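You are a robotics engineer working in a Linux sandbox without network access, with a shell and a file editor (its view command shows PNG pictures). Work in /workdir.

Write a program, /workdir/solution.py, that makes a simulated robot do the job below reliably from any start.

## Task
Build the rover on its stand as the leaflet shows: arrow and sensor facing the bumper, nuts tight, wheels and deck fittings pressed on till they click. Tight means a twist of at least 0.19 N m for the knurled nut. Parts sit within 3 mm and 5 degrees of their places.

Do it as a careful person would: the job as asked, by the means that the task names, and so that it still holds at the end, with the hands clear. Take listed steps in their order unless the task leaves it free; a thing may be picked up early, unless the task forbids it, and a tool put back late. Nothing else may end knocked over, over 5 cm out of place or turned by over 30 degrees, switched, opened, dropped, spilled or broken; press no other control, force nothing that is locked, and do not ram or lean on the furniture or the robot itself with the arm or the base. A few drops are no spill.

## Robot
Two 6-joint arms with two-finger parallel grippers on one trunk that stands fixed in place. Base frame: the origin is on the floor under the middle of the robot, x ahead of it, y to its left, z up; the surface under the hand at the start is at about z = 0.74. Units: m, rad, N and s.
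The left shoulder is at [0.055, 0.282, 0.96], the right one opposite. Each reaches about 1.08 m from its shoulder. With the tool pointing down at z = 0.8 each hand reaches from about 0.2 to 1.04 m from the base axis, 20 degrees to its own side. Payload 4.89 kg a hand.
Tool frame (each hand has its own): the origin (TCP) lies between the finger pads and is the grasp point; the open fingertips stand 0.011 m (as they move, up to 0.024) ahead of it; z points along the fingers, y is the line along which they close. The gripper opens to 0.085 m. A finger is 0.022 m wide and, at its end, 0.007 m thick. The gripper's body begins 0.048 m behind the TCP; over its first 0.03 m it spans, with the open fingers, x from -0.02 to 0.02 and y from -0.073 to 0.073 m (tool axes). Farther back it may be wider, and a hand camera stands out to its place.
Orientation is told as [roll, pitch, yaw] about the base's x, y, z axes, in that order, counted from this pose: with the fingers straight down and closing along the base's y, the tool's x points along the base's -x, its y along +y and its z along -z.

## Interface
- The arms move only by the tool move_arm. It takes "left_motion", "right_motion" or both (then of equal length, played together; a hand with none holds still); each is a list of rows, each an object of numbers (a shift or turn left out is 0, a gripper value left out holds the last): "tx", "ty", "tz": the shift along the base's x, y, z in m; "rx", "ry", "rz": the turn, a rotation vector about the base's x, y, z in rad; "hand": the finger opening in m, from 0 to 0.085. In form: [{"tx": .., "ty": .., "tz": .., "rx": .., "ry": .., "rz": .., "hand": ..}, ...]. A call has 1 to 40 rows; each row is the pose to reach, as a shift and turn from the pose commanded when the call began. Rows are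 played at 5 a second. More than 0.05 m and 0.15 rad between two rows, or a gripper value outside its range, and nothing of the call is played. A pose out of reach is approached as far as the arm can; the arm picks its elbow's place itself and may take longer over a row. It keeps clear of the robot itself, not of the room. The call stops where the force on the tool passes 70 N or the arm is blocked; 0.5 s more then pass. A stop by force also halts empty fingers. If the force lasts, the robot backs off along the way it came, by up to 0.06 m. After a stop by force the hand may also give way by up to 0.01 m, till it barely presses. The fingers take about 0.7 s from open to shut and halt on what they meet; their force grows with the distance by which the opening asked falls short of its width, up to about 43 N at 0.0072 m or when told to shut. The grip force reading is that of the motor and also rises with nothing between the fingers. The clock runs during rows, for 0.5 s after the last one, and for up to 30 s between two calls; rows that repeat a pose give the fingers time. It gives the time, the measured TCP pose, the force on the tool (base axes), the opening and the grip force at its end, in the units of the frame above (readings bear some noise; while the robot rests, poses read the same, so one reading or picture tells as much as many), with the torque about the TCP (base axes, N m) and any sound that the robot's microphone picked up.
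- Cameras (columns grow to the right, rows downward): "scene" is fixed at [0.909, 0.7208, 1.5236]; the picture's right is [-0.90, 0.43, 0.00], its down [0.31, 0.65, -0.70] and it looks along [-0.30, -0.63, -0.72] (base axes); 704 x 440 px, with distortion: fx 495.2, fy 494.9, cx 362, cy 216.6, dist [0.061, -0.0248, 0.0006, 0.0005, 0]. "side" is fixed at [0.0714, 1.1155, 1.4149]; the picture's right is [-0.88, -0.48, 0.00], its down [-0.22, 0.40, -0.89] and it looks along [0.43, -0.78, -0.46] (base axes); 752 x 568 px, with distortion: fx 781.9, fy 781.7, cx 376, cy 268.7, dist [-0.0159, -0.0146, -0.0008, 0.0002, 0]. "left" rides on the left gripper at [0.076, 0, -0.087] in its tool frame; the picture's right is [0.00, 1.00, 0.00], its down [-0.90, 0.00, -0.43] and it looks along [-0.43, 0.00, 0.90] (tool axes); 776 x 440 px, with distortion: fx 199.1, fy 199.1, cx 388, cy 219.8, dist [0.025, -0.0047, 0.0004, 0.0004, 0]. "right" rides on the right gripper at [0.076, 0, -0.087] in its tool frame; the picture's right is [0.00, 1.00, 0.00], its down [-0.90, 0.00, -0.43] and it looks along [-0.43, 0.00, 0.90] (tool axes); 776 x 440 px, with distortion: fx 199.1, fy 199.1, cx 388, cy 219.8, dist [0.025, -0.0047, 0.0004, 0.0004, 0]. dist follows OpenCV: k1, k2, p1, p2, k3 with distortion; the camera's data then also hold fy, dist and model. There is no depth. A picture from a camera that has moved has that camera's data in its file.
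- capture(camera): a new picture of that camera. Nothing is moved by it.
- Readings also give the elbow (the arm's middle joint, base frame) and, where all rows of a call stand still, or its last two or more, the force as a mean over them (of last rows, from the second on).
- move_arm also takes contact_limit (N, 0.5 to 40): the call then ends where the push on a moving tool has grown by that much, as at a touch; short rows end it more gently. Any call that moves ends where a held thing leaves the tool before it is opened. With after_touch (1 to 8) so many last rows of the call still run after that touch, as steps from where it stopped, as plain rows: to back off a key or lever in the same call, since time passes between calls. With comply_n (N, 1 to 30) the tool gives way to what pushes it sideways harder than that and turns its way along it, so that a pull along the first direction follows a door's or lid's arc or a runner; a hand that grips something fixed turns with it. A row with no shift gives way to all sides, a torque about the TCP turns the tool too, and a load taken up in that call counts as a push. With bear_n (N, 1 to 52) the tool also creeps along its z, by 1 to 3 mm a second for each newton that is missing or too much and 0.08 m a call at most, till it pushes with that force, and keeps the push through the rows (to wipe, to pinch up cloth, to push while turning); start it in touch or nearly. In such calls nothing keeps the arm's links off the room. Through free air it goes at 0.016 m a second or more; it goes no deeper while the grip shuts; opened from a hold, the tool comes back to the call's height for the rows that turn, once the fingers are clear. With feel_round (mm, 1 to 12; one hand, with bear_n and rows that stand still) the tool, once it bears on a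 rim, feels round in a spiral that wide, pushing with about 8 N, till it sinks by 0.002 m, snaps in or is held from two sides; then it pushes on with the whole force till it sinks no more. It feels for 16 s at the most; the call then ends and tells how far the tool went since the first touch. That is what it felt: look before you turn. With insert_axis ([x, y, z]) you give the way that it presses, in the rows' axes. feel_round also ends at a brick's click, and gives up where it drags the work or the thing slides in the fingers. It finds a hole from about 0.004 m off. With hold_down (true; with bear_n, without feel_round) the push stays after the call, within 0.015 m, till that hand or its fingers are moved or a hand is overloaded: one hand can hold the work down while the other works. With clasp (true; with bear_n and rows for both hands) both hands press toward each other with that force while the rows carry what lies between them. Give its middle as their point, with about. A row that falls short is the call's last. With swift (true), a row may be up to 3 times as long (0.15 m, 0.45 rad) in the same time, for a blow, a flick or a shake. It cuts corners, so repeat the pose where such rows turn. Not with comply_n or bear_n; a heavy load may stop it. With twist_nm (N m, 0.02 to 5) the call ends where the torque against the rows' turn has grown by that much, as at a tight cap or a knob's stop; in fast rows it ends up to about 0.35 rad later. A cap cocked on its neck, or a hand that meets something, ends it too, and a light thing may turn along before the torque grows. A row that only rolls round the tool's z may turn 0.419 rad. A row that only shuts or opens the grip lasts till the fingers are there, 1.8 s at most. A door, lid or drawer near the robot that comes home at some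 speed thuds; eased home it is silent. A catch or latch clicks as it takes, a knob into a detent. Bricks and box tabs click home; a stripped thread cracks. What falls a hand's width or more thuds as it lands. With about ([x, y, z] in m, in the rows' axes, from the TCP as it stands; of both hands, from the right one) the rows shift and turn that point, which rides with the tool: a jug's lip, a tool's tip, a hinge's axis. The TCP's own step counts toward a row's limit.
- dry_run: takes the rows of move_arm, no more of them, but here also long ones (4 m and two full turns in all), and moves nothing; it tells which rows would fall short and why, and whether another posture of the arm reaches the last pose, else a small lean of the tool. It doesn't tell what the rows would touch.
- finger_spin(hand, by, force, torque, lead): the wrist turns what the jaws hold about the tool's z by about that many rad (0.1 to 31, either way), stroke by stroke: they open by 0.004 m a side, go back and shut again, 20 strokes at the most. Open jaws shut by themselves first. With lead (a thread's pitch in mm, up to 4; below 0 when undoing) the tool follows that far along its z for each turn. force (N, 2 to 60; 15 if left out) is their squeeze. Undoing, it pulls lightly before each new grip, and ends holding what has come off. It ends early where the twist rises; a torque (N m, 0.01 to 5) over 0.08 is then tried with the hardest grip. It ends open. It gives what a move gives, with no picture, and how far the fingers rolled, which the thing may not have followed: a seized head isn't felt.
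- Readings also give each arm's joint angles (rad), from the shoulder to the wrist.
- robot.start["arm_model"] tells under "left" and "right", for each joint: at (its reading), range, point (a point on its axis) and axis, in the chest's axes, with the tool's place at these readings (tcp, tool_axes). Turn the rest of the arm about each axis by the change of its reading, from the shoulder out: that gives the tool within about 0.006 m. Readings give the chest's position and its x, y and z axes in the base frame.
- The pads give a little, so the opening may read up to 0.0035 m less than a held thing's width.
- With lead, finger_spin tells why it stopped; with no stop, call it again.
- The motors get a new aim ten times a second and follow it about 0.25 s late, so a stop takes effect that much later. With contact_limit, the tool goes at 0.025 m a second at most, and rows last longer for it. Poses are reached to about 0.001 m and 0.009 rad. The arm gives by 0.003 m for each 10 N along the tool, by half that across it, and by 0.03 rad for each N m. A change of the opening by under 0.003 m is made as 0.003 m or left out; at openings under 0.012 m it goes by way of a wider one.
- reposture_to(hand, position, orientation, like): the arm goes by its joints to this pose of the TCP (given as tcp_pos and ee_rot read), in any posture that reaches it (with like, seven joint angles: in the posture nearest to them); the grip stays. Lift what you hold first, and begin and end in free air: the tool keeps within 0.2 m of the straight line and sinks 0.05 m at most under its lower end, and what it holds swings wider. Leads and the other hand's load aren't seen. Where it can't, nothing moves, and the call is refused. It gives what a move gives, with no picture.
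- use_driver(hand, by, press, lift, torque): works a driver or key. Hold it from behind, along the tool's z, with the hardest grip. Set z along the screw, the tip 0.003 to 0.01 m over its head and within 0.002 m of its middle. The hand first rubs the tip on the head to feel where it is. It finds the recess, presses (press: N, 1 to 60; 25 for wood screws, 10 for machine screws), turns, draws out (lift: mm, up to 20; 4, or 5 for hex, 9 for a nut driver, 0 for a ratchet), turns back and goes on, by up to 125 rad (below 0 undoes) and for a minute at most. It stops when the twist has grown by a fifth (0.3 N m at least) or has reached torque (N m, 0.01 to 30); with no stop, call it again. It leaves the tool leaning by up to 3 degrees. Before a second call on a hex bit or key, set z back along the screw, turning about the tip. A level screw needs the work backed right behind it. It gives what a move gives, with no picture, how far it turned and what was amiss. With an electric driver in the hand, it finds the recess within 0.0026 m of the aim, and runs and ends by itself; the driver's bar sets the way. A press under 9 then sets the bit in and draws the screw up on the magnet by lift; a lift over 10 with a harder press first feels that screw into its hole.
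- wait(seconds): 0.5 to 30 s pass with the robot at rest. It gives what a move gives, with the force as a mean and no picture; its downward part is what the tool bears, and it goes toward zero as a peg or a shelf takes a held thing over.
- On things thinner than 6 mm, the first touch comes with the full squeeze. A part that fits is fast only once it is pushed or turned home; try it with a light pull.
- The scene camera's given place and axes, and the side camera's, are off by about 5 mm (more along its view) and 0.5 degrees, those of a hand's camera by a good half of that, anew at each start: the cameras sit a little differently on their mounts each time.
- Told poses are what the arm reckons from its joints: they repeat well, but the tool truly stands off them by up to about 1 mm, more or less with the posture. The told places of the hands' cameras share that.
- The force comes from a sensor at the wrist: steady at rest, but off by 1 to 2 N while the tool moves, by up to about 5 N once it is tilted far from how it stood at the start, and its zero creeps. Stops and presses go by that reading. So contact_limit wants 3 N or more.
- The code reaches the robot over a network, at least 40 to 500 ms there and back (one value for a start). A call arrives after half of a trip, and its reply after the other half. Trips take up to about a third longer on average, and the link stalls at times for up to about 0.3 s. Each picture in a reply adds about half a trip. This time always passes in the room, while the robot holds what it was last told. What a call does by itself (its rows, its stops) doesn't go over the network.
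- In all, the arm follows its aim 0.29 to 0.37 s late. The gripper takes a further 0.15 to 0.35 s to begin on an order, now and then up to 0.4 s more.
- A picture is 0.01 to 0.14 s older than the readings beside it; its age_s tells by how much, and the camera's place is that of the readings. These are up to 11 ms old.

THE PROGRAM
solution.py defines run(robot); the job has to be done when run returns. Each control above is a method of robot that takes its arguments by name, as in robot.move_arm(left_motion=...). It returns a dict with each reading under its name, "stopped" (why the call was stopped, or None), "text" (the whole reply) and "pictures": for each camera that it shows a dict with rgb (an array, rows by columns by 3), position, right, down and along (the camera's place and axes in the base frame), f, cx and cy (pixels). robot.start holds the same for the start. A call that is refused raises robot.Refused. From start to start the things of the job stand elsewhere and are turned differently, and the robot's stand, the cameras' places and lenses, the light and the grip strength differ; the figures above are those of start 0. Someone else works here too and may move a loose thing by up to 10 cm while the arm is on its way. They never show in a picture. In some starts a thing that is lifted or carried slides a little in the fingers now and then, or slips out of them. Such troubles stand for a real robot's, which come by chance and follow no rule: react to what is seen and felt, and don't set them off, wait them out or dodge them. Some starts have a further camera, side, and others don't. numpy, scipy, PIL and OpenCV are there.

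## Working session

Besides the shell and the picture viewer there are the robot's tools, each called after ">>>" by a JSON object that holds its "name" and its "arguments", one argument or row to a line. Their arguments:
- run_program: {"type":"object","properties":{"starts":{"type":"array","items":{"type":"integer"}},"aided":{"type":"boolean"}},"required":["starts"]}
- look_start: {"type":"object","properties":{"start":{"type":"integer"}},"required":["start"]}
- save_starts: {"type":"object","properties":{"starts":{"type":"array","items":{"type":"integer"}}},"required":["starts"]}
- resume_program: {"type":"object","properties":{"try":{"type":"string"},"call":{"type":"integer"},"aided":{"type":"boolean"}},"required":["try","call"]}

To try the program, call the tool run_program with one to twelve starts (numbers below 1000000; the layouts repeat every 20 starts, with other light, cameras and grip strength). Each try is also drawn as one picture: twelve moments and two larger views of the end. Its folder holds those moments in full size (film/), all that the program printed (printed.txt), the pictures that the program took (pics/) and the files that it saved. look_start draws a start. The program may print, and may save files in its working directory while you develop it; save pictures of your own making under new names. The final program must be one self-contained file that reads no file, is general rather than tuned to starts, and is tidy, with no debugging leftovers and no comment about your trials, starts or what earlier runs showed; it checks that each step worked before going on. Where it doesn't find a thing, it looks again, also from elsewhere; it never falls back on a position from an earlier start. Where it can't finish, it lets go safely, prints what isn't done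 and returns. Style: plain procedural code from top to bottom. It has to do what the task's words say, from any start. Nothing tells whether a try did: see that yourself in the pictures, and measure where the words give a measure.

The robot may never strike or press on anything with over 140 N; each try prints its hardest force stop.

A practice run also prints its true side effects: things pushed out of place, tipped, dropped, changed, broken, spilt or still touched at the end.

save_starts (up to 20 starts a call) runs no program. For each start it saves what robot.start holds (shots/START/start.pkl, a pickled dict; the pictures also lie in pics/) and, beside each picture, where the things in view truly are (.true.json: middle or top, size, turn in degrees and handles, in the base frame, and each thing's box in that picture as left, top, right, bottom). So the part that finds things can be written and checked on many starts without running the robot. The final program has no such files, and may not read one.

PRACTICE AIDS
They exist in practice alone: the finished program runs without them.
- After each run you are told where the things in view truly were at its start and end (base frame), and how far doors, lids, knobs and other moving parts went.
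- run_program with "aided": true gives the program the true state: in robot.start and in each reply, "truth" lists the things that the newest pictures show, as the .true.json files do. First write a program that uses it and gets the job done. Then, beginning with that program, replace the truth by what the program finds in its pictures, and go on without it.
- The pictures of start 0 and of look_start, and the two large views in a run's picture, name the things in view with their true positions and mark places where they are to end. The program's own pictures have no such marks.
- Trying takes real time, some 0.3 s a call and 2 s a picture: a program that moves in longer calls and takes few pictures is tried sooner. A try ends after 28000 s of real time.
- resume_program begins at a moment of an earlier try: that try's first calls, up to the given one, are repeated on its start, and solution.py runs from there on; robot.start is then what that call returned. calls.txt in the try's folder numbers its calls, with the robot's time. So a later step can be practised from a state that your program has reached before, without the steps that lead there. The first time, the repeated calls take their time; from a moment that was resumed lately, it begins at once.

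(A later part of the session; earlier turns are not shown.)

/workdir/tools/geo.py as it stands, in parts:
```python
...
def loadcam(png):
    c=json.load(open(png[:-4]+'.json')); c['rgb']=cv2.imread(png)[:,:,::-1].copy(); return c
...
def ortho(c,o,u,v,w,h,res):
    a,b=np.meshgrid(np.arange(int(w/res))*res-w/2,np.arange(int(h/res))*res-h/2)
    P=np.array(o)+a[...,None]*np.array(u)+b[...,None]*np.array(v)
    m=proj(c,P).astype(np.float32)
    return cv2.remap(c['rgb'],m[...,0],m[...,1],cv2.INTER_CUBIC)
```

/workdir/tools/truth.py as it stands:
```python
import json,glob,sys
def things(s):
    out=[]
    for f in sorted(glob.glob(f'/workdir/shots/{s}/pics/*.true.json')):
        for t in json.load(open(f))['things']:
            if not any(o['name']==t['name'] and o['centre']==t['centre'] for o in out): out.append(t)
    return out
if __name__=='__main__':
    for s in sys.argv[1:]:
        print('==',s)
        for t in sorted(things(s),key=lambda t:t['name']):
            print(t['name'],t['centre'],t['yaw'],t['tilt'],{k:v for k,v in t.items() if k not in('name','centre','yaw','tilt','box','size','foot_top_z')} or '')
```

>>> {"name": "run_program", "arguments": {
  "starts": [0],
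  "aided": true
}}

```text
start 0: the program ran to its end; ended at 43 s after 47 calls; force stops 0; side effects: none; picture: runs/003_start0/film.png
truly, at the start (base frame, m): gear motor middle [0.617, 0.277, 0.762], turned -93.0 degrees; gear motor middle [0.702, 0.273, 0.762], turned -93.0 degrees; gear motor middle [0.62, -0.091, 0.762], turned -90.0 degrees; gear motor middle [0.705, -0.091, 0.762], turned -90.0 degrees; battery pack middle [0.566, 0.483, 0.76], turned 156.0 degrees; top deck middle [0.779, 0.319, 0.762], turned -2.0 degrees; rover wheel middle [0.62, 0.375, 0.777], turned 177.0 degrees; rover wheel middle [0.705, 0.372, 0.777], turned 177.0 degrees; rover wheel middle [0.619, -0.19, 0.777], turned 0.0 degrees; rover wheel middle [0.706, -0.19, 0.777], turned 180.0 degrees; knurled nut middle [0.737, -0.235, 0.756], turned -178.0 degrees; knurled nut middle [0.631, -0.235, 0.756], turned 103.0 degrees; controller board middle [0.788, -0.085, 0.764], turned -90.0 degrees; range sensor middle [0.686, -0.311, 0.758], turned -162.0 degrees; stub antenna middle [0.788, -0.24, 0.794], turned -90.0 degrees; signal beacon middle [0.761, 0.03, 0.749], turned -99.0 degrees
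truly, at the end (base frame, m): gear motor middle [0.617, 0.277, 0.762], turned -93.0 degrees; gear motor middle [0.702, 0.273, 0.762], turned -93.0 degrees; gear motor middle [0.62, -0.091, 0.762], turned -90.0 degrees; gear motor middle [0.705, -0.091, 0.762], turned -90.0 degrees; battery pack middle [0.566, 0.483, 0.76], turned 156.0 degrees; top deck middle [0.779, 0.319, 0.762], turned -2.0 degrees; rover wheel middle [0.62, 0.375, 0.777], turned 177.0 degrees; rover wheel middle [0.705, 0.372, 0.777], turned 177.0 degrees; rover wheel middle [0.619, -0.19, 0.777], turned 0.0 degrees; rover wheel middle [0.706, -0.19, 0.777], turned 180.0 degrees; knurled nut middle [0.737, -0.235, 0.756], turned -178.0 degrees; knurled nut middle [0.631, -0.235, 0.756], turned 103.0 degrees; controller board middle [0.788, -0.085, 0.764], turned -90.0 degrees; range sensor middle [0.686, -0.311, 0.758], turned -162.0 degrees; stub antenna middle [0.788, -0.24, 0.794], turned -90.0 degrees; signal beacon middle [0.761, 0.03, 0.749], turned -99.0 degrees
99493408 dict_keys(['stopped', 'text', 'taken', 'truth', 'pictures'])
2 rows 0.53 s 12.2 None [-0.0001  0.0003  0.0003] []
cap 0.8187801837921143 dict_keys(['stopped', 'text', 'taken', 'truth', 'pictures'])
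3 rows 0.63 s 13.7 None [ 0.0002 -0.0004 -0.0001] []
cap 0.6826441287994385 dict_keys(['stopped', 'text', 'taken', 'truth', 'pictures'])
3 rows 0.6 s 15.1 None [-0.0007  0.0002  0.    ] []
cap 0.6653656959533691 dict_keys(['stopped', 'text', 'taken', 'truth', 'pictures'])
3 rows 0.62 s 16.6 None [0.0003 0.0008 0.0002] []
cap 0.6594460010528564 dict_keys(['stopped', 'text', 'taken', 'truth', 'pictures'])
2 rows 0.53 s 17.9 None [ 0.0001 -0.0011  0.0005] []
cap 0.8010456562042236 dict_keys(['stopped', 'text', 'taken', 'truth', 'pictures'])
3 rows 0.63 s 19.4 None [ 0.0005  0.0002 -0.0004] []
cap 0.6771962642669678 dict_keys(['stopped', 'text', 'taken', 'truth', 'pictures'])
3 rows 0.62 s 20.8 None [ 0.0002  0.0002 -0.0004] []
cap 0.6101076602935791 dict_keys(['stopped', 'text', 'taken', 'truth', 'pictures'])
3 rows 0.62 s 22.3 None [-0.0002  0.0003  0.0006] []
cap 0.5959069728851318 dict_keys(['stopped', 'text', 'taken', 'truth', 'pictures'])
4 rows 0.73 s 24.1 None [-0.0004  0.     -0.0007] []
cap 0.827578067779541 dict_keys(['stopped', 'text', 'taken', 'truth', 'pictures'])
8 rows 1.07 s 26.6 None [-0.0001 -0.0008  0.0002] []
5 rows 0.74 s 28.3 None [ 0.0006  0.0005 -0.0004] []
cap 0.6675431728363037 dict_keys(['stopped', 'text', 'taken', 'truth', 'pictures'])
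2 rows 0.52 s 29.6 None [-0.0003 -0.0002  0.0004] []
cap 0.8327765464782715 dict_keys(['stopped', 'text', 'taken', 'truth', 'pictures'])
2 rows 0.53 s 30.8 None [ 0.0005 -0.0003  0.0002] []
cap 0.6238903999328613 dict_keys(['stopped', 'text', 'taken', 'truth', 'pictures'])
6 rows 0.86 s 32.9 None [-0.0003  0.0006 -0.0005] []
cap 0.7376651763916016 dict_keys(['stopped', 'text', 'taken', 'truth', 'pictures'])
3 rows 0.62 s 34.4 None [-0.0003 -0.0004  0.0002] []
cap 0.6803100109100342 dict_keys(['stopped', 'text', 'taken', 'truth', 'pictures'])
7 rows 0.92 s 36.7 None [ 0.0003  0.0004 -0.0003] []
10 rows 1.41 s 39.4 None [-0.0006  0.0009 -0.0004] []
cap 0.6515355110168457 dict_keys(['stopped', 'text', 'taken', 'truth', 'pictures'])
3 rows 0.67 s 41.0 None [ 0.0001 -0.001  -0.0001] []
cap 0.6160485744476318 dict_keys(['stopped', 'text', 'taken', 'truth', 'pictures'])
6 rows 0.87 s 43.1 None [-0.0002  0.0007  0.0008] []
cap 0.827491044998169 dict_keys(['stopped', 'text', 'taken', 'truth', 'pictures'])
```

```bash
cd /workdir; ls runs/003_start0 runs/003_start0/pics | tr '\n' ' '; head -30 runs/003_start0/printed.txt; python3 -c "
import cv2,numpy as np,glob
fs=sorted(glob.glob('runs/003_start0/pics/*_left.png'))[1:]
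ims=[cv2.resize(cv2.imread(f)[::-1,::-1][130:440,148:628],None,fx=1.5,fy=1.5,interpolation=cv2.INTER_CUBIC) for f in fs[1:13]]
cv2.imwrite('tmp/a.png',np.vstack([np.hstack(ims[i*2:i*2+2]) for i in range(2)]))
cv2.imwrite('tmp/b.png',cv2.imread(fs[0])[::-1,::-1])
"
```

```text
runs/003_start0: calls.txt film film.png pics printed.txt solution.py  runs/003_start0/pics: 000_left.json 000_left.png 000_right.json 000_right.png 000_scene.json 000_scene.png 000_side.json 000_side.png 003_left.json 003_left.png 006_left.json 006_left.png 008_left.json 008_left.png 010_left.json 010_left.png 012_left.json 012_left.png 015_left.json 015_left.png 017_left.json 017_left.png 019_left.json 019_left.png 021_left.json 021_left.png 024_left.json 024_left.png 026_left.json 026_left.png 028_left.json 028_left.png 030_left.json 030_left.png 033_left.json 033_left.png 036_left.json 036_left.png 039_left.json 039_left.png 041_left.json 041_left.png 043_left.json 043_left.png 045_left.json 045_left.png 049_right.json 049_right.png 051_right.json 051_right.png 054_right.json 054_right.png 7 rows 0.94 s 2.1 None [0.0002 0.     0.    ] []
t: 2.1
left_tcp_pos: [0.5967, 0.2678, 1.0155]
left_ee_rot: [0.0, 0.0, 0.0]
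left_force: [0.5, 0.4, -0.1]
left_wrist_torque: [-0.05, 0.07, 0.0]
left_opening: 0.0852
left_grip_force: 0.0
left_joint angles: [0.033, 0.162, 0.0, 1.724, 1.887, 1.571, 0.033]
left_elbow: [0.129, 0.411, 1.379]
right_tcp_pos: [0.5002, -0.45, 1.05]
right_ee_rot: [0.003, -0.002, 0.0]
right_force: [0.0, -0.3, -0.2]
right_wrist_torque: [0.04, -0.01, -0.01]
right_opening: 0.0852
right_grip_force: 0.0
right_joint angles: [-0.379, -0.147, 0.0, 1.944, 1.798, 1.567, -0.379]
right_elbow: [0.0051, -0.391, 1.38]
right joints allow a turn about the tool's z of: [3.316, -2.618]
chest position: [0.0001, 0.0, 0.96]
chest axes: [[1.0, -0.0001, 0.0], [0.0001, 1.0, 0.0], [0.0, 0.0, 1.0]]
8 rows 1.08 s 4.6 None [-0.0001  0.0001 -0.0001] []
cap 0.6577320098876953 dict_keys(['stopped', 'text', 'taken', 'truth', 'pictures'])
5 rows 0.76 s 6.5 None [0.0003 0.0004 0.0007] []
cap 0.7361714839935303 dict_keys(['stopped', 'text', 'taken', 'truth', 'pictures'])
3 rows 0.6 s 8.0 None [-0.0001 -0.0002 -0.0007] []
cap 0.6044602394104004 dict_keys(['stopped', 'text', 'taken', 'truth', 'pictures'])
3 rows 0.6 s 9.4 None [-0.0007  0.0001  0.0005] []
cap 0.554192304611206 dict_keys(['stopped', 'text', 'taken', 'truth', 'pictures'])
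3 rows 0.62 s 10.9 None [ 0.0005 -0.0006 -0.0006] []
```

View /workdir/tmp/a.png

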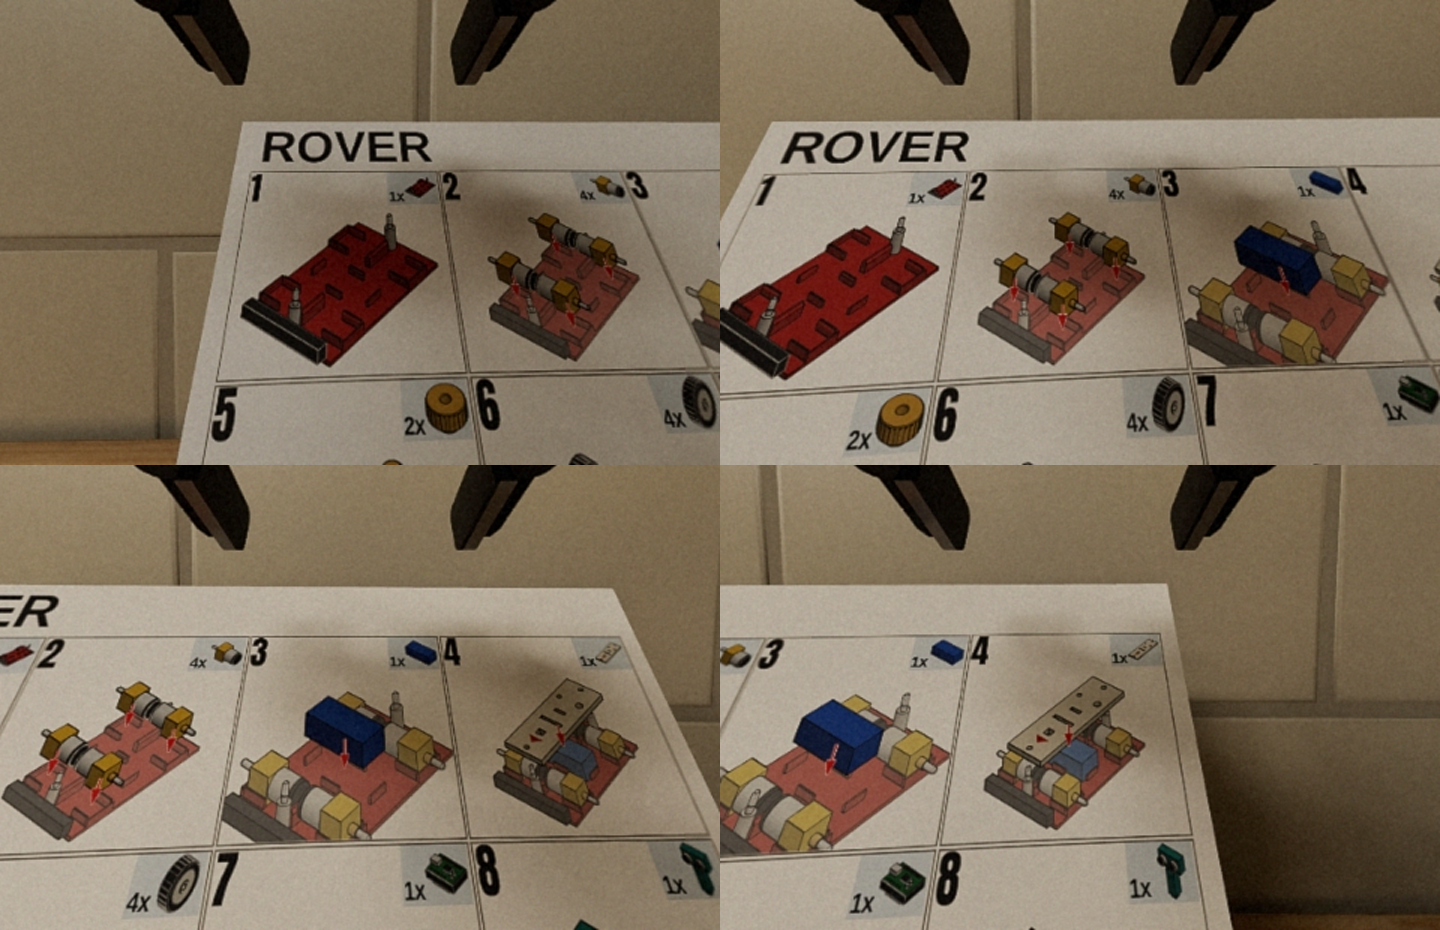

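```bash
cd /workdir; python3 -c "
import sys,glob; sys.path.insert(0,'tools')
from geo import *
fs=sorted(glob.glob('runs/003_start0/pics/*_left.png'))[2:14]
n=np.array([-0.88,0,0.47]); up=np.array([0.47,0,0.88])
ims=[]
for f in fs[4:]:
    c=loadcam(f); o=np.array(c['position'])-n*0.145+up*0.01
    im=ortho(c,o,(0,-1,0),-up,0.135,0.14,0.0003)
    ims.append(np.clip(im*1.45,0,255).astype(np.uint8))
ims=ims[:4][::-1]+ims[4:]
cv2.imwrite('tmp/a.png',np.vstack([np.hstack(ims[i*4:i*4+4]) for i in range(2)])[:,:,::-1])
"
```

```text
(no output)
```

View /workdir/tmp/a.png

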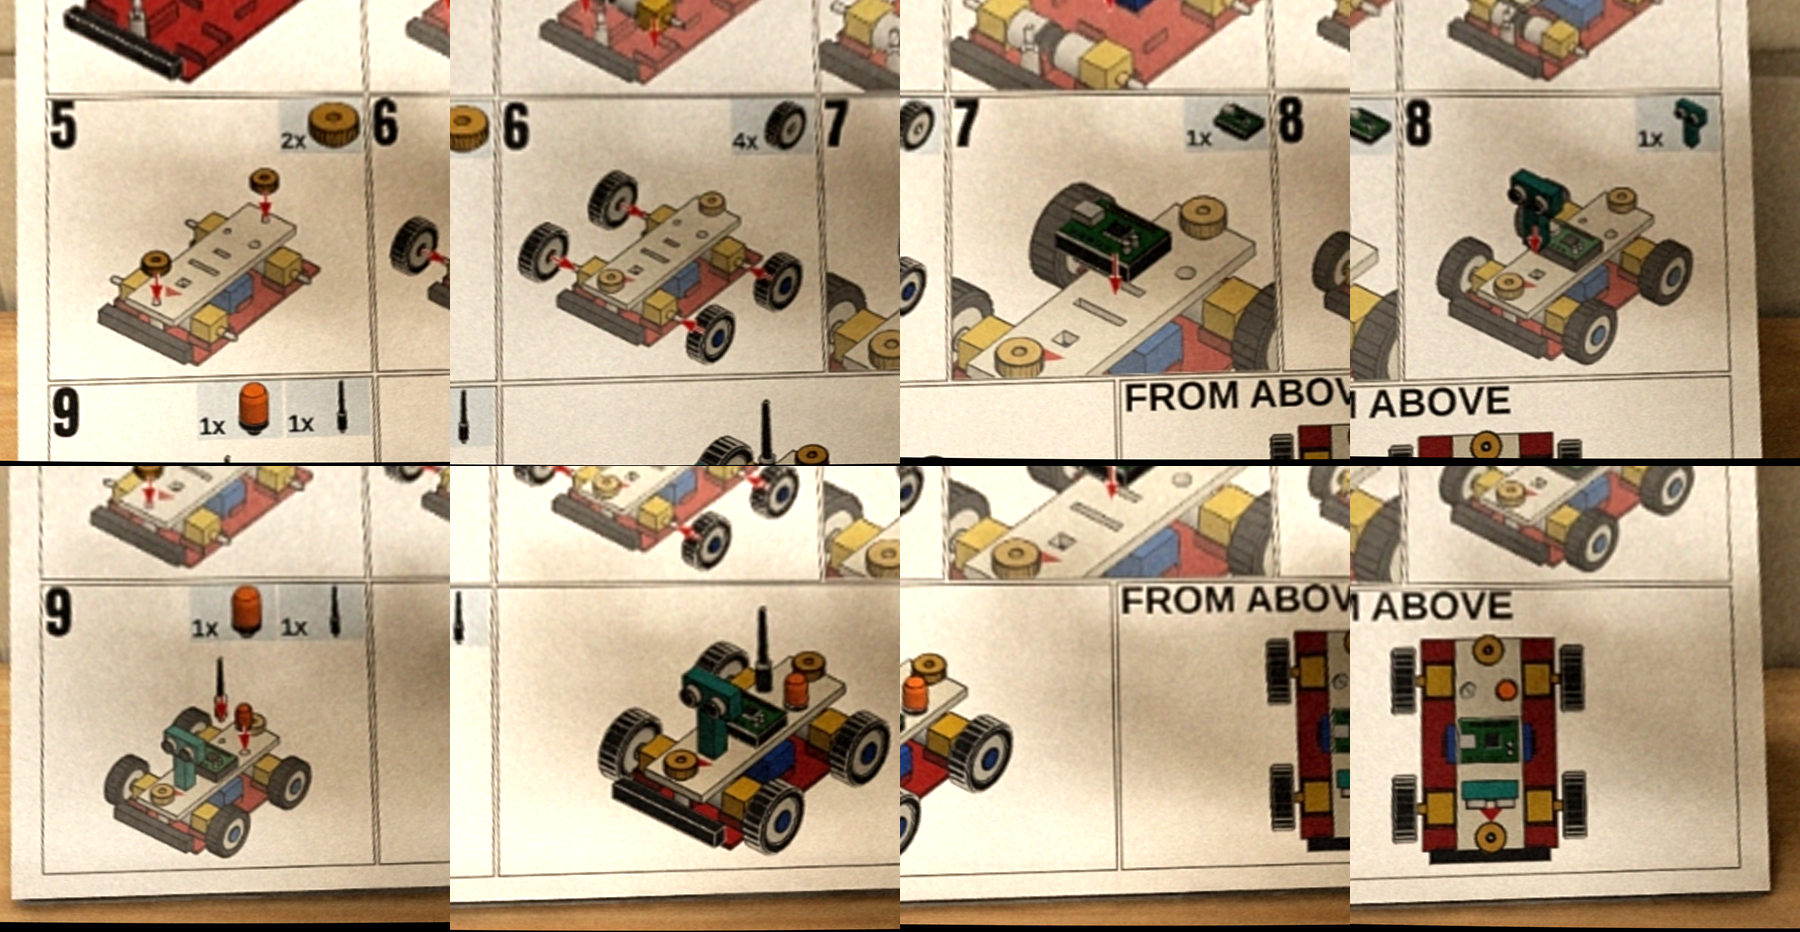

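```bash
cd /workdir; python3 -c "
import cv2,numpy as np,glob
def crop(f): return cv2.resize(cv2.imread('runs/003_start0/pics/'+f)[0:330,168:608],None,fx=2,fy=2,interpolation=cv2.INTER_CUBIC)
ims=[crop(f) for f in ['036_left.png','041_left.png','043_left.png','045_left.png']]
cv2.imwrite('tmp/a.png',np.vstack([np.hstack(ims[i*2:i*2+2]) for i in range(2)]))
ims=[crop(f) for f in ['049_right.png','051_right.png','054_right.png','039_left.png']]
cv2.imwrite('tmp/b.png',np.vstack([np.hstack(ims[i*2:i*2+2]) for i in range(2)]))
"
```

```text
(no output)
```

View /workdir/tmp/a.png

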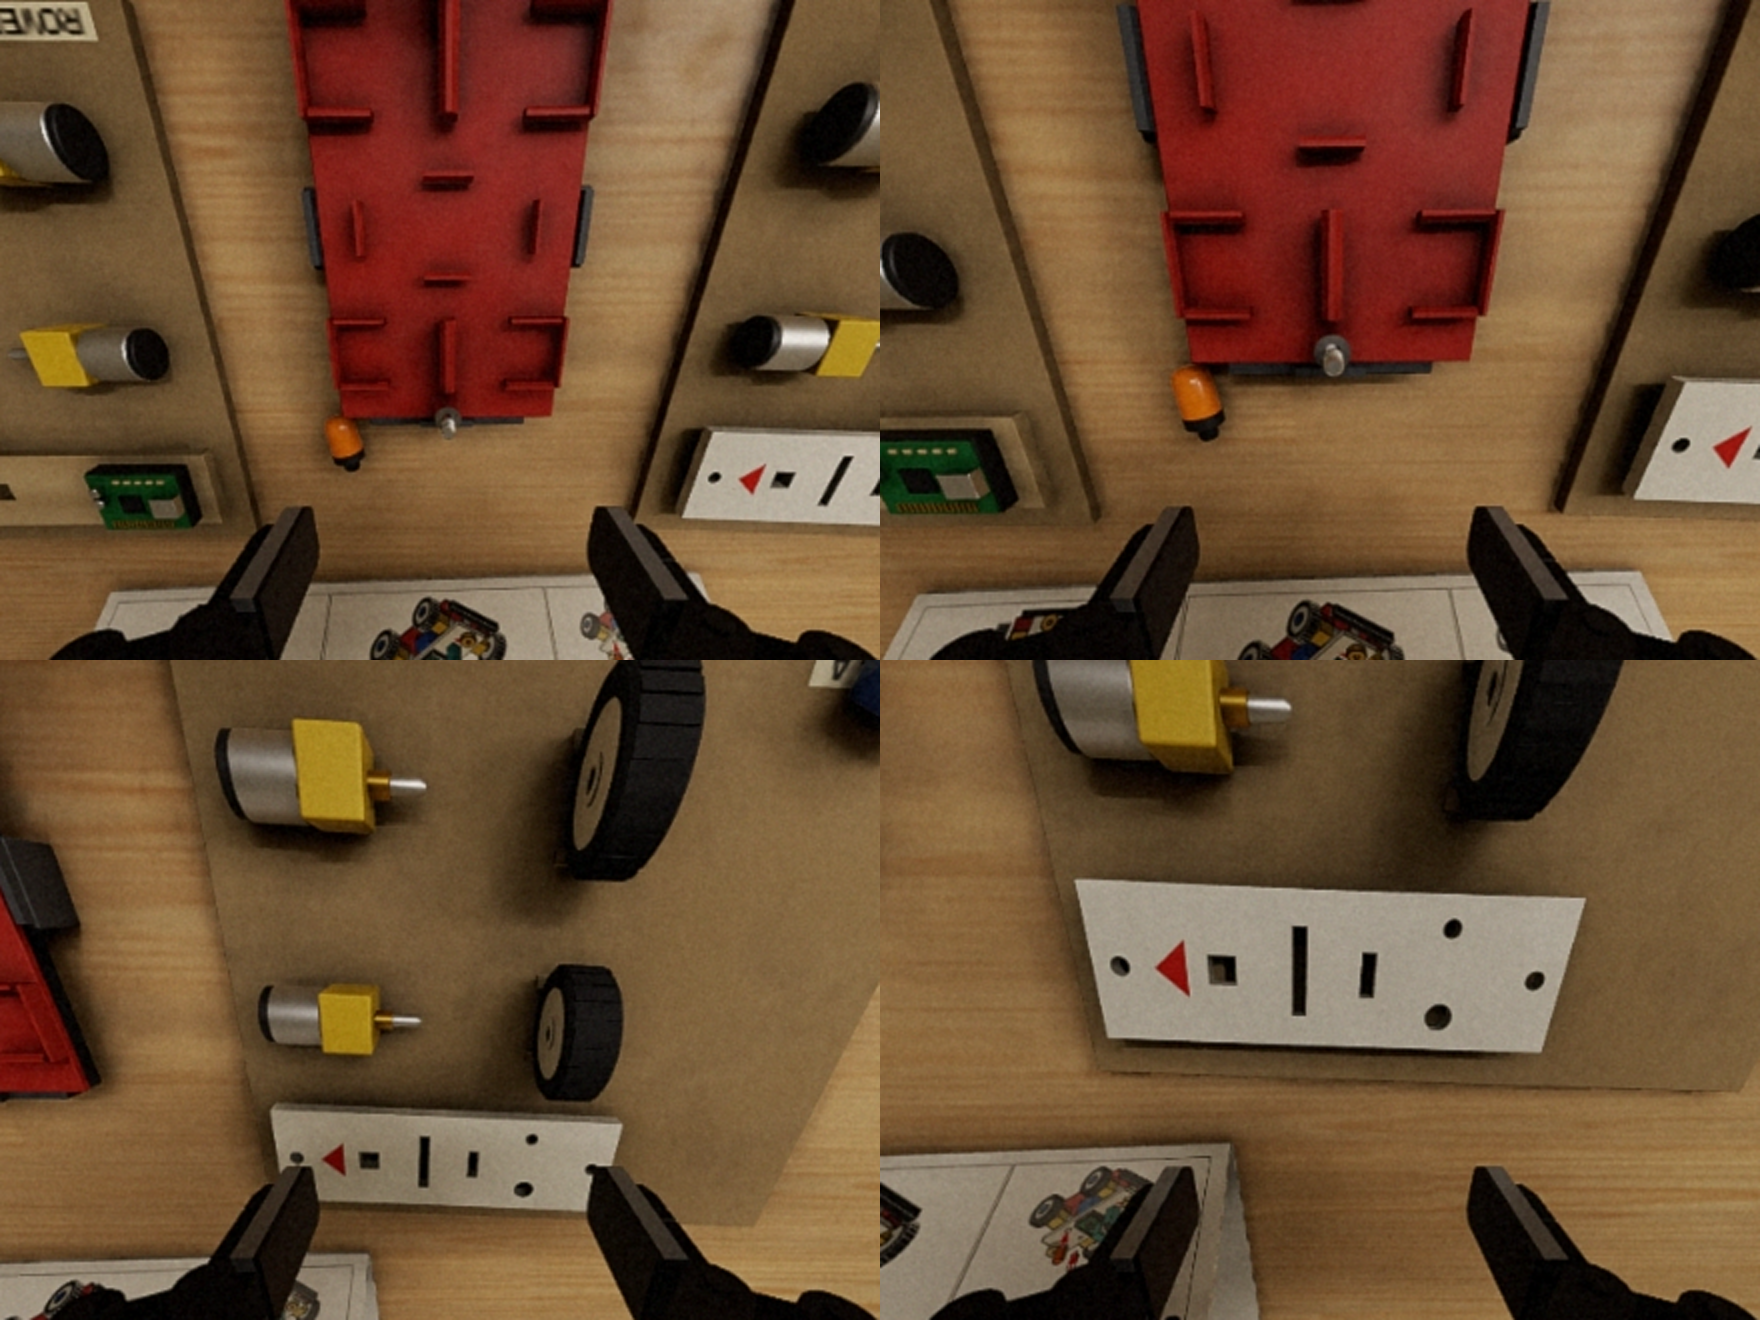

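View /workdir/tmp/b.png

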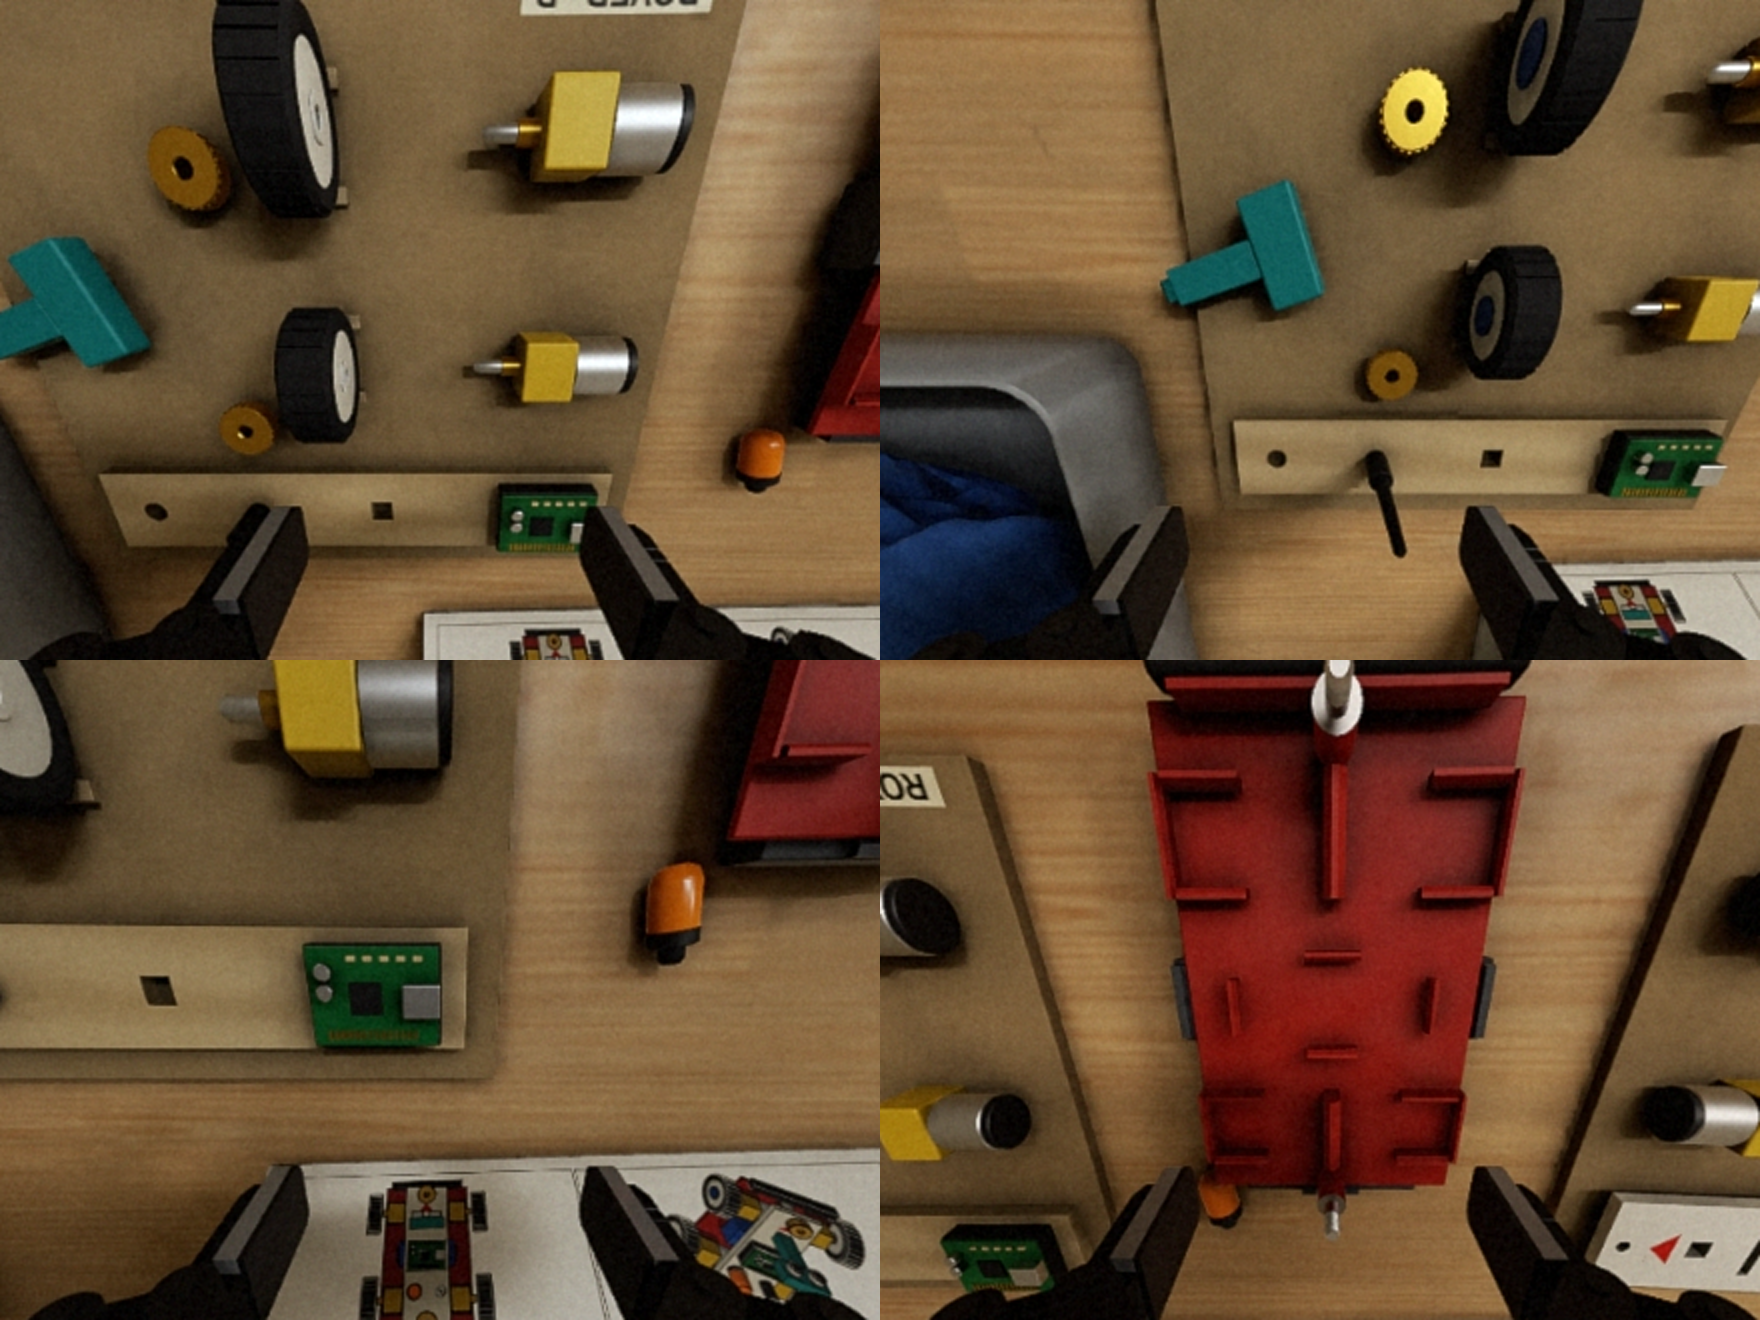

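```bash
cd /workdir; python3 -c "
import sys,glob; sys.path.insert(0,'tools')
from geo import *
from truth import things
ims=[]
for s in range(20):
    c=loadcam(f'shots/{s}/pics/000_right.png'); a=[t for t in things(s) if t['name']=='stub antenna'][0]['centre']
    im=ortho(c,(a[0]-0.07,a[1]+0.08,0.75),(0,-1,0),(-1,0,0),0.52,0.44,0.0015).copy()
    cv2.putText(im,str(s),(5,20),0,0.7,(255,255,0),2); ims.append(im)
cv2.imwrite('tmp/a.png',np.vstack([np.hstack(ims[i*5:i*5+5]) for i in range(4)])[:,:,::-1])
"
```

```text
(no output)
```

View /workdir/tmp/a.png

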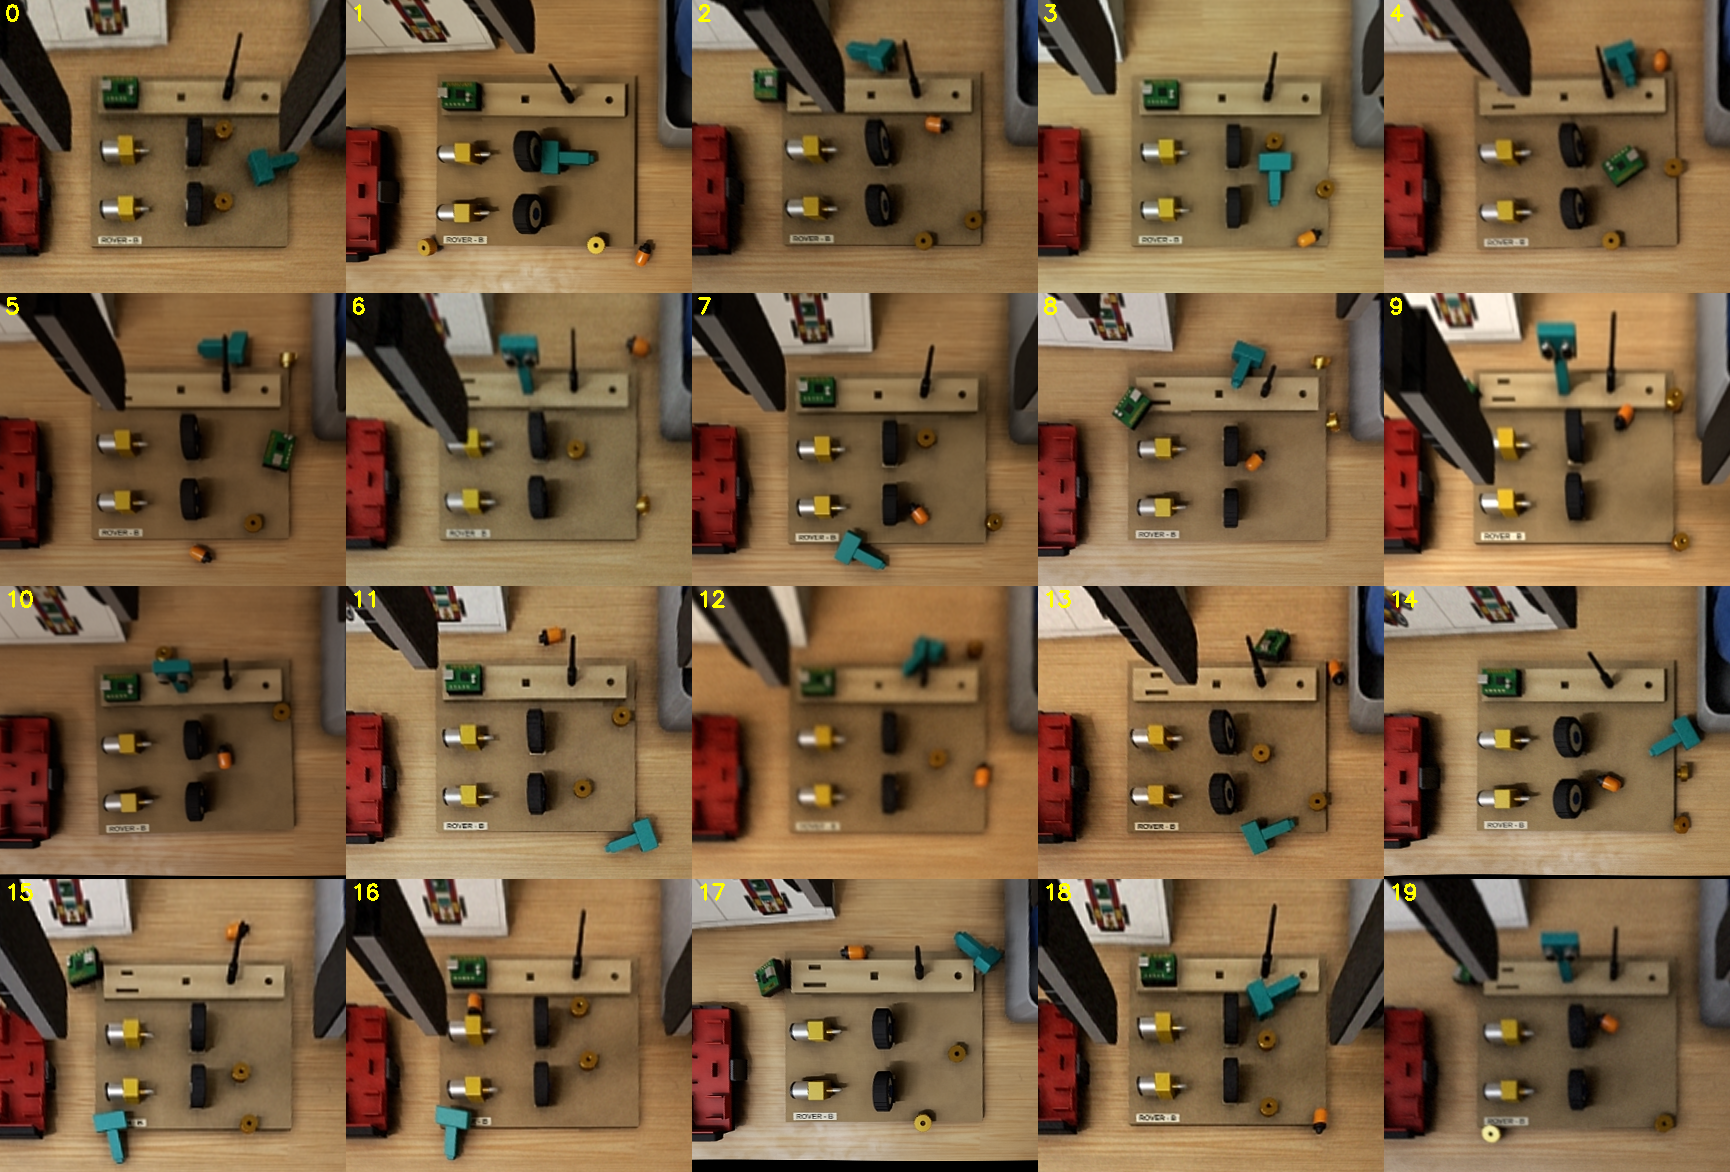

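```bash
cd /workdir; python3 -c "
import pickle,numpy as np
from scipy.spatial.transform import Rotation as Rot
for s in (0,1,2,3):
  st=pickle.load(open(f'shots/{s}/start.pkl','rb'))
  for h in ('left','right'):
    p=st['pictures'][h]; print({k:v for k,v in p.items() if k!='rgb'} if s==0 else (p['f'],p['cx'],p['cy'],p['dist']), np.array(p['position'])-st[h+'_tcp_pos'])
print(st['arm_model'].keys(), [ (k,v) for k,v in st['arm_model'].items() if k not in ('left','right')], st.keys())
"
cat > solution.py <<'E'
import numpy as np, time, pickle
from scipy.spatial.transform import Rotation as Rot
R0=np.diag([-1.,1,-1])
def rot(e): return Rot.from_euler('xyz',e).as_matrix()@R0
def run(robot):
    st={'r':robot.start}; log=[]
    def go(h,p,R,hand=None,pr=False):
            p0=np.array(st['r'][h+'_tcp_pos']); Ra=rot(st['r'][h+'_ee_rot'])
            d=np.array(p)-p0; w=Rot.from_matrix(R@Ra.T).as_rotvec()
            n=int(max(np.linalg.norm(d)/0.045,np.linalg.norm(w)/0.14))+1
            rows=[dict(zip(['tx','ty','tz','rx','ry','rz'],map(float,np.r_[d,w]*(i+1)/n))) for i in range(n)]
            if hand is not None: rows[0]['hand']=hand
            st['r']=robot.move_arm(**{h+'_motion':rows})
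            e=np.array(st['r'][h+'_tcp_pos'])-p
            if pr or st['r']['stopped'] or np.abs(e).max()>0.003: print(h,np.round(p,3),st['r']['stopped'],np.round(e*1000,1),np.round(Rot.from_matrix(rot(st['r'][h+'_ee_rot'])@R.T).as_rotvec()*1000))
    def cap(h,tag):
        r=robot.capture(camera=h); log.append((tag,h,{k:v for k,v in st['r'].items() if k not in('pictures','truth')},r['pictures'][h]))
    def view(h,c,e,tag,hand=None):
        R=rot(e); go(h,np.array(c)-R@[0.076,0,-0.087],R,hand); cap(h,tag)
    def aim(h,t,d,tilt,yaw,tag):
        R=rot([0,-tilt,yaw]); view(h,np.array(t)-R@[-0.1,0,1]*d,[0,-tilt,yaw],tag)
    T={}
    for t in robot.start['truth']: T.setdefault(t['name'],[]).append(np.array(t['centre']))
    D=T['top deck'][0]; A=T['stub antenna'][0]; C=np.array([A[0]-0.125,A[1]+0.33,0.775])
    go('right',[0.5,-0.45,1.05],R0)
    for i in range(4): go('left',[0.6,0.3,1.0],R0,pr=True)
    for i in range(3):
        st['r']=robot.wait(seconds=0.5); print(st['r']['left_tcp_pos'],st['r']['left_ee_rot'])
    for yaw in (-1.57,-0.8,0,0.8,1.57):
        aim('left',D,0.16,0,yaw,'deck')
    for yaw in (1.2,0.6,0,-0.6): aim('left',D,0.17,0.6,yaw,'deck')
    aim('left',D,0.26,0,0,'deck')
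    for w in (0.06,0.04,0.02,0.0,0.085):
        go('left',D+[-0.03,0,0.09],R0,w); cap('left','fingers')
    for x in (-0.07,0,0.05): aim('left',C+[x,0,0],0.17,0,0,'chassis')
    for yaw in (0,-0.8,-1.57): aim('left',C,0.19,0.7,yaw,'chassis')
    for x in (-0.06,0.06): aim('left',C+[x,0,0],0.16,0.9,-1.57,'chassis')
    for x in (0.03,-0.06): aim('left',C+[x,0,0],0.17,0,-1.57,'chassis')
    go('left',[0.5,0.1,1.0],R0)
    aim('left',C+[-0.08,0,0],0.17,0.5,0,'chassis')
    aim('left',C+[-0.08,0,-0.01],0.2,1.1,0,'chassis')
    go('left',[0.5,0.3,1.0],R0)
    M=min(T['gear motor'],key=lambda p:p[0]-p[1]); W=min(T['rover wheel'],key=lambda p:p[0]-p[1]); B=T['battery pack'][0]
    for P,tag in ((M,'motor'),(W,'wheel'),(B,'battery')):
        aim('left',P,0.15,0,0,tag); aim('left',P,0.16,0.8,0,tag); aim('left',P,0.17,0.8,-1.2,tag); aim('left',P,0.17,0.8,0,tag);aim('left',P,0.17,0.8,1.2,tag); aim('left',P,0.2,0,0,tag)
    go('left',[0.5,0.45,1.05],R0)
    S=T['range sensor'][0]
    for yaw in (-1.2,0,1.2): aim('right',A+[-0.12,0.05,-0.04],0.25,0,yaw,'tray')
    for yaw in (1.57,0.8,0,-0.8): aim('right',S,0.17,0.8,yaw,'sensor')
    aim('right',S,0.17,1.15,0,'sensor')
    aim('right',S,0.18,0,0,'sensor')
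    for n in ('controller board','signal beacon','knurled nut'):
      for P in T[n]:
        go('right',[P[0]-0.05,P[1],0.95],R0)
        for yaw,tilt in ((0,0),(1,0.5),(0,0.6),(-1,0.5)): aim('right',P,0.2 if P[0]>0.8 else 0.165,tilt*(0.5 if P[0]>0.8 else 1),yaw,n)
    go('right',[0.5,-0.3,1.05],R0)
    pickle.dump(log,open('log.pkl','wb'))
E
```

```text
{'position': array([0.5211, 0.268 , 1.1022]), 'right': array([ 6.e-04,  1.e+00, -0.e+00]), 'down': array([ 9.028e-01, -5.000e-04,  4.303e-01]), 'along': array([ 4.303e-01, -3.000e-04, -9.028e-01]), 'f': 199.1, 'cx': 388.0, 'cy': 219.8, 'fy': 199.1, 'dist': array([ 0.025 , -0.0047,  0.0004,  0.0004,  0.    ]), 'model': 'radial', 'age_s': 0.049} [-0.0755  0.0002  0.0867]
{'position': array([ 0.4588, -0.1658,  1.1136]), 'right': array([4.e-04, 1.e+00, 7.e-04]), 'down': array([ 9.027e-01, -6.000e-04,  4.303e-01]), 'along': array([ 4.303e-01,  4.000e-04, -9.027e-01]), 'f': 199.1, 'cx': 388.0, 'cy': 219.8, 'fy': 199.1, 'dist': array([ 0.025 , -0.0047,  0.0004,  0.0004,  0.    ]), 'model': 'radial', 'age_s': 0.028} [-0.0764  0.0008  0.0855]
(199.1, 388.0, 219.8, array([ 0.025 , -0.0047,  0.0004,  0.0004,  0.    ])) [-0.0756  0.0007  0.0869]
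(199.1, 388.0, 219.8, array([ 0.025 , -0.0047,  0.0004,  0.0004,  0.    ])) [-0.077   0.0008  0.0853]
(199.1, 388.0, 219.8, array([ 0.025 , -0.0047,  0.0004,  0.0004,  0.    ])) [-0.0772 -0.0003  0.0868]
(199.1, 388.0, 219.8, array([ 0.025 , -0.0047,  0.0004,  0.0004,  0.    ])) [-0.0758 -0.0009  0.0852]
(199.1, 388.0, 219.8, array([ 0.025 , -0.0047,  0.0004,  0.0004,  0.    ])) [-0.0759  0.0006  0.0865]
(199.1, 388.0, 219.8, array([ 0.025 , -0.0047,  0.0004,  0.0004,  0.    ])) [-0.0772  0.0007  0.0854]
dict_keys(['left', 'right']) [] dict_keys(['stopped', 'text', 't', 'left_tcp_pos', 'left_ee_rot', 'left_force', 'left_wrist_torque', 'left_opening', 'left_grip_force', 'left_joint angles', 'left_elbow', 'right_tcp_pos', 'right_ee_rot', 'right_force', 'right_wrist_torque', 'right_opening', 'right_grip_force', 'right_joint angles', 'right_elbow', 'chest position', 'chest axes', 'pictures', 'arm_model'])
```

>>> {"name": "run_program", "arguments": {
  "starts": [6],
  "aided": true
}}

```text
start 6: the program ran to its end; ended at 173 s after 156 calls; force stops 0; side effects: none; picture: runs/004_start6/film.png
truly, at the start (base frame, m): gear motor middle [0.6, 0.29, 0.762], turned -85.0 degrees; gear motor middle [0.685, 0.299, 0.762], turned -85.0 degrees; gear motor middle [0.62, -0.041, 0.762], turned -90.0 degrees; gear motor middle [0.705, -0.041, 0.762], turned -90.0 degrees; battery pack middle [0.572, 0.49, 0.761], turned 117.0 degrees; top deck middle [0.754, 0.355, 0.762], turned 6.0 degrees; rover wheel middle [0.589, 0.388, 0.777], turned -174.0 degrees; rover wheel middle [0.674, 0.397, 0.777], turned -174.0 degrees; rover wheel middle [0.619, -0.14, 0.777], turned 0.0 degrees; rover wheel middle [0.706, -0.14, 0.777], turned 180.0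 degrees; knurled nut middle [0.698, -0.193, 0.756], turned 118.0 degrees; knurled nut middle [0.621, -0.294, 0.751], turned 48.0 degrees; controller board middle [0.756, 0.001, 0.763], turned 175.0 degrees; range sensor middle [0.786, -0.123, 0.787], turned -90.0 degrees; stub antenna middle [0.788, -0.19, 0.794], turned -90.0 degrees; signal beacon middle [0.861, -0.286, 0.749], turned -17.0 degrees
truly, at the end (base frame, m): gear motor middle [0.6, 0.29, 0.762], turned -85.0 degrees; gear motor middle [0.685, 0.299, 0.762], turned -85.0 degrees; gear motor middle [0.62, -0.041, 0.762], turned -90.0 degrees; gear motor middle [0.705, -0.041, 0.762], turned -90.0 degrees; battery pack middle [0.572, 0.49, 0.761], turned 117.0 degrees; top deck middle [0.754, 0.355, 0.762], turned 6.0 degrees; rover wheel middle [0.589, 0.388, 0.777], turned -174.0 degrees; rover wheel middle [0.674, 0.397, 0.777], turned -174.0 degrees; rover wheel middle [0.619, -0.14, 0.777], turned 0.0 degrees; rover wheel middle [0.706, -0.14, 0.777], turned 180.0 degrees; knurled nut middle [0.698, -0.193, 0.756], turned 118.0 degrees; knurled nut middle [0.621, -0.294, 0.751], turned 48.0 degrees; controller board middle [0.756, 0.001, 0.763], turned 175.0 degrees; range sensor middle [0.786, -0.123, 0.787], turned -90.0 degrees; stub antenna middle [0.788, -0.19, 0.794], turned -90.0 degrees; signal beacon middle [0.861, -0.286, 0.749], turned -17.0 degrees
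left [0.6 0.3 1. ] None [-0.2  0.3  0.2] [ 2. -2.  0.]
left [0.6 0.3 1. ] None [-0.2  0.3  0.2] [0. 0. 0.]
left [0.6 0.3 1. ] None [ 0.3 -0.6 -0.8] [0. 0. 0.]
left [0.6 0.3 1. ] None [-0.2  0.3  0.2] [0. 0. 0.]
[0.5998, 0.3002, 1.0001] [0.0, 0.0, 0.0]
[0.5998, 0.3002, 1.0001] [0.0, 0.0, 0.0]
[0.5998, 0.3002, 1.0001] [0.0, 0.0, 0.0]
```

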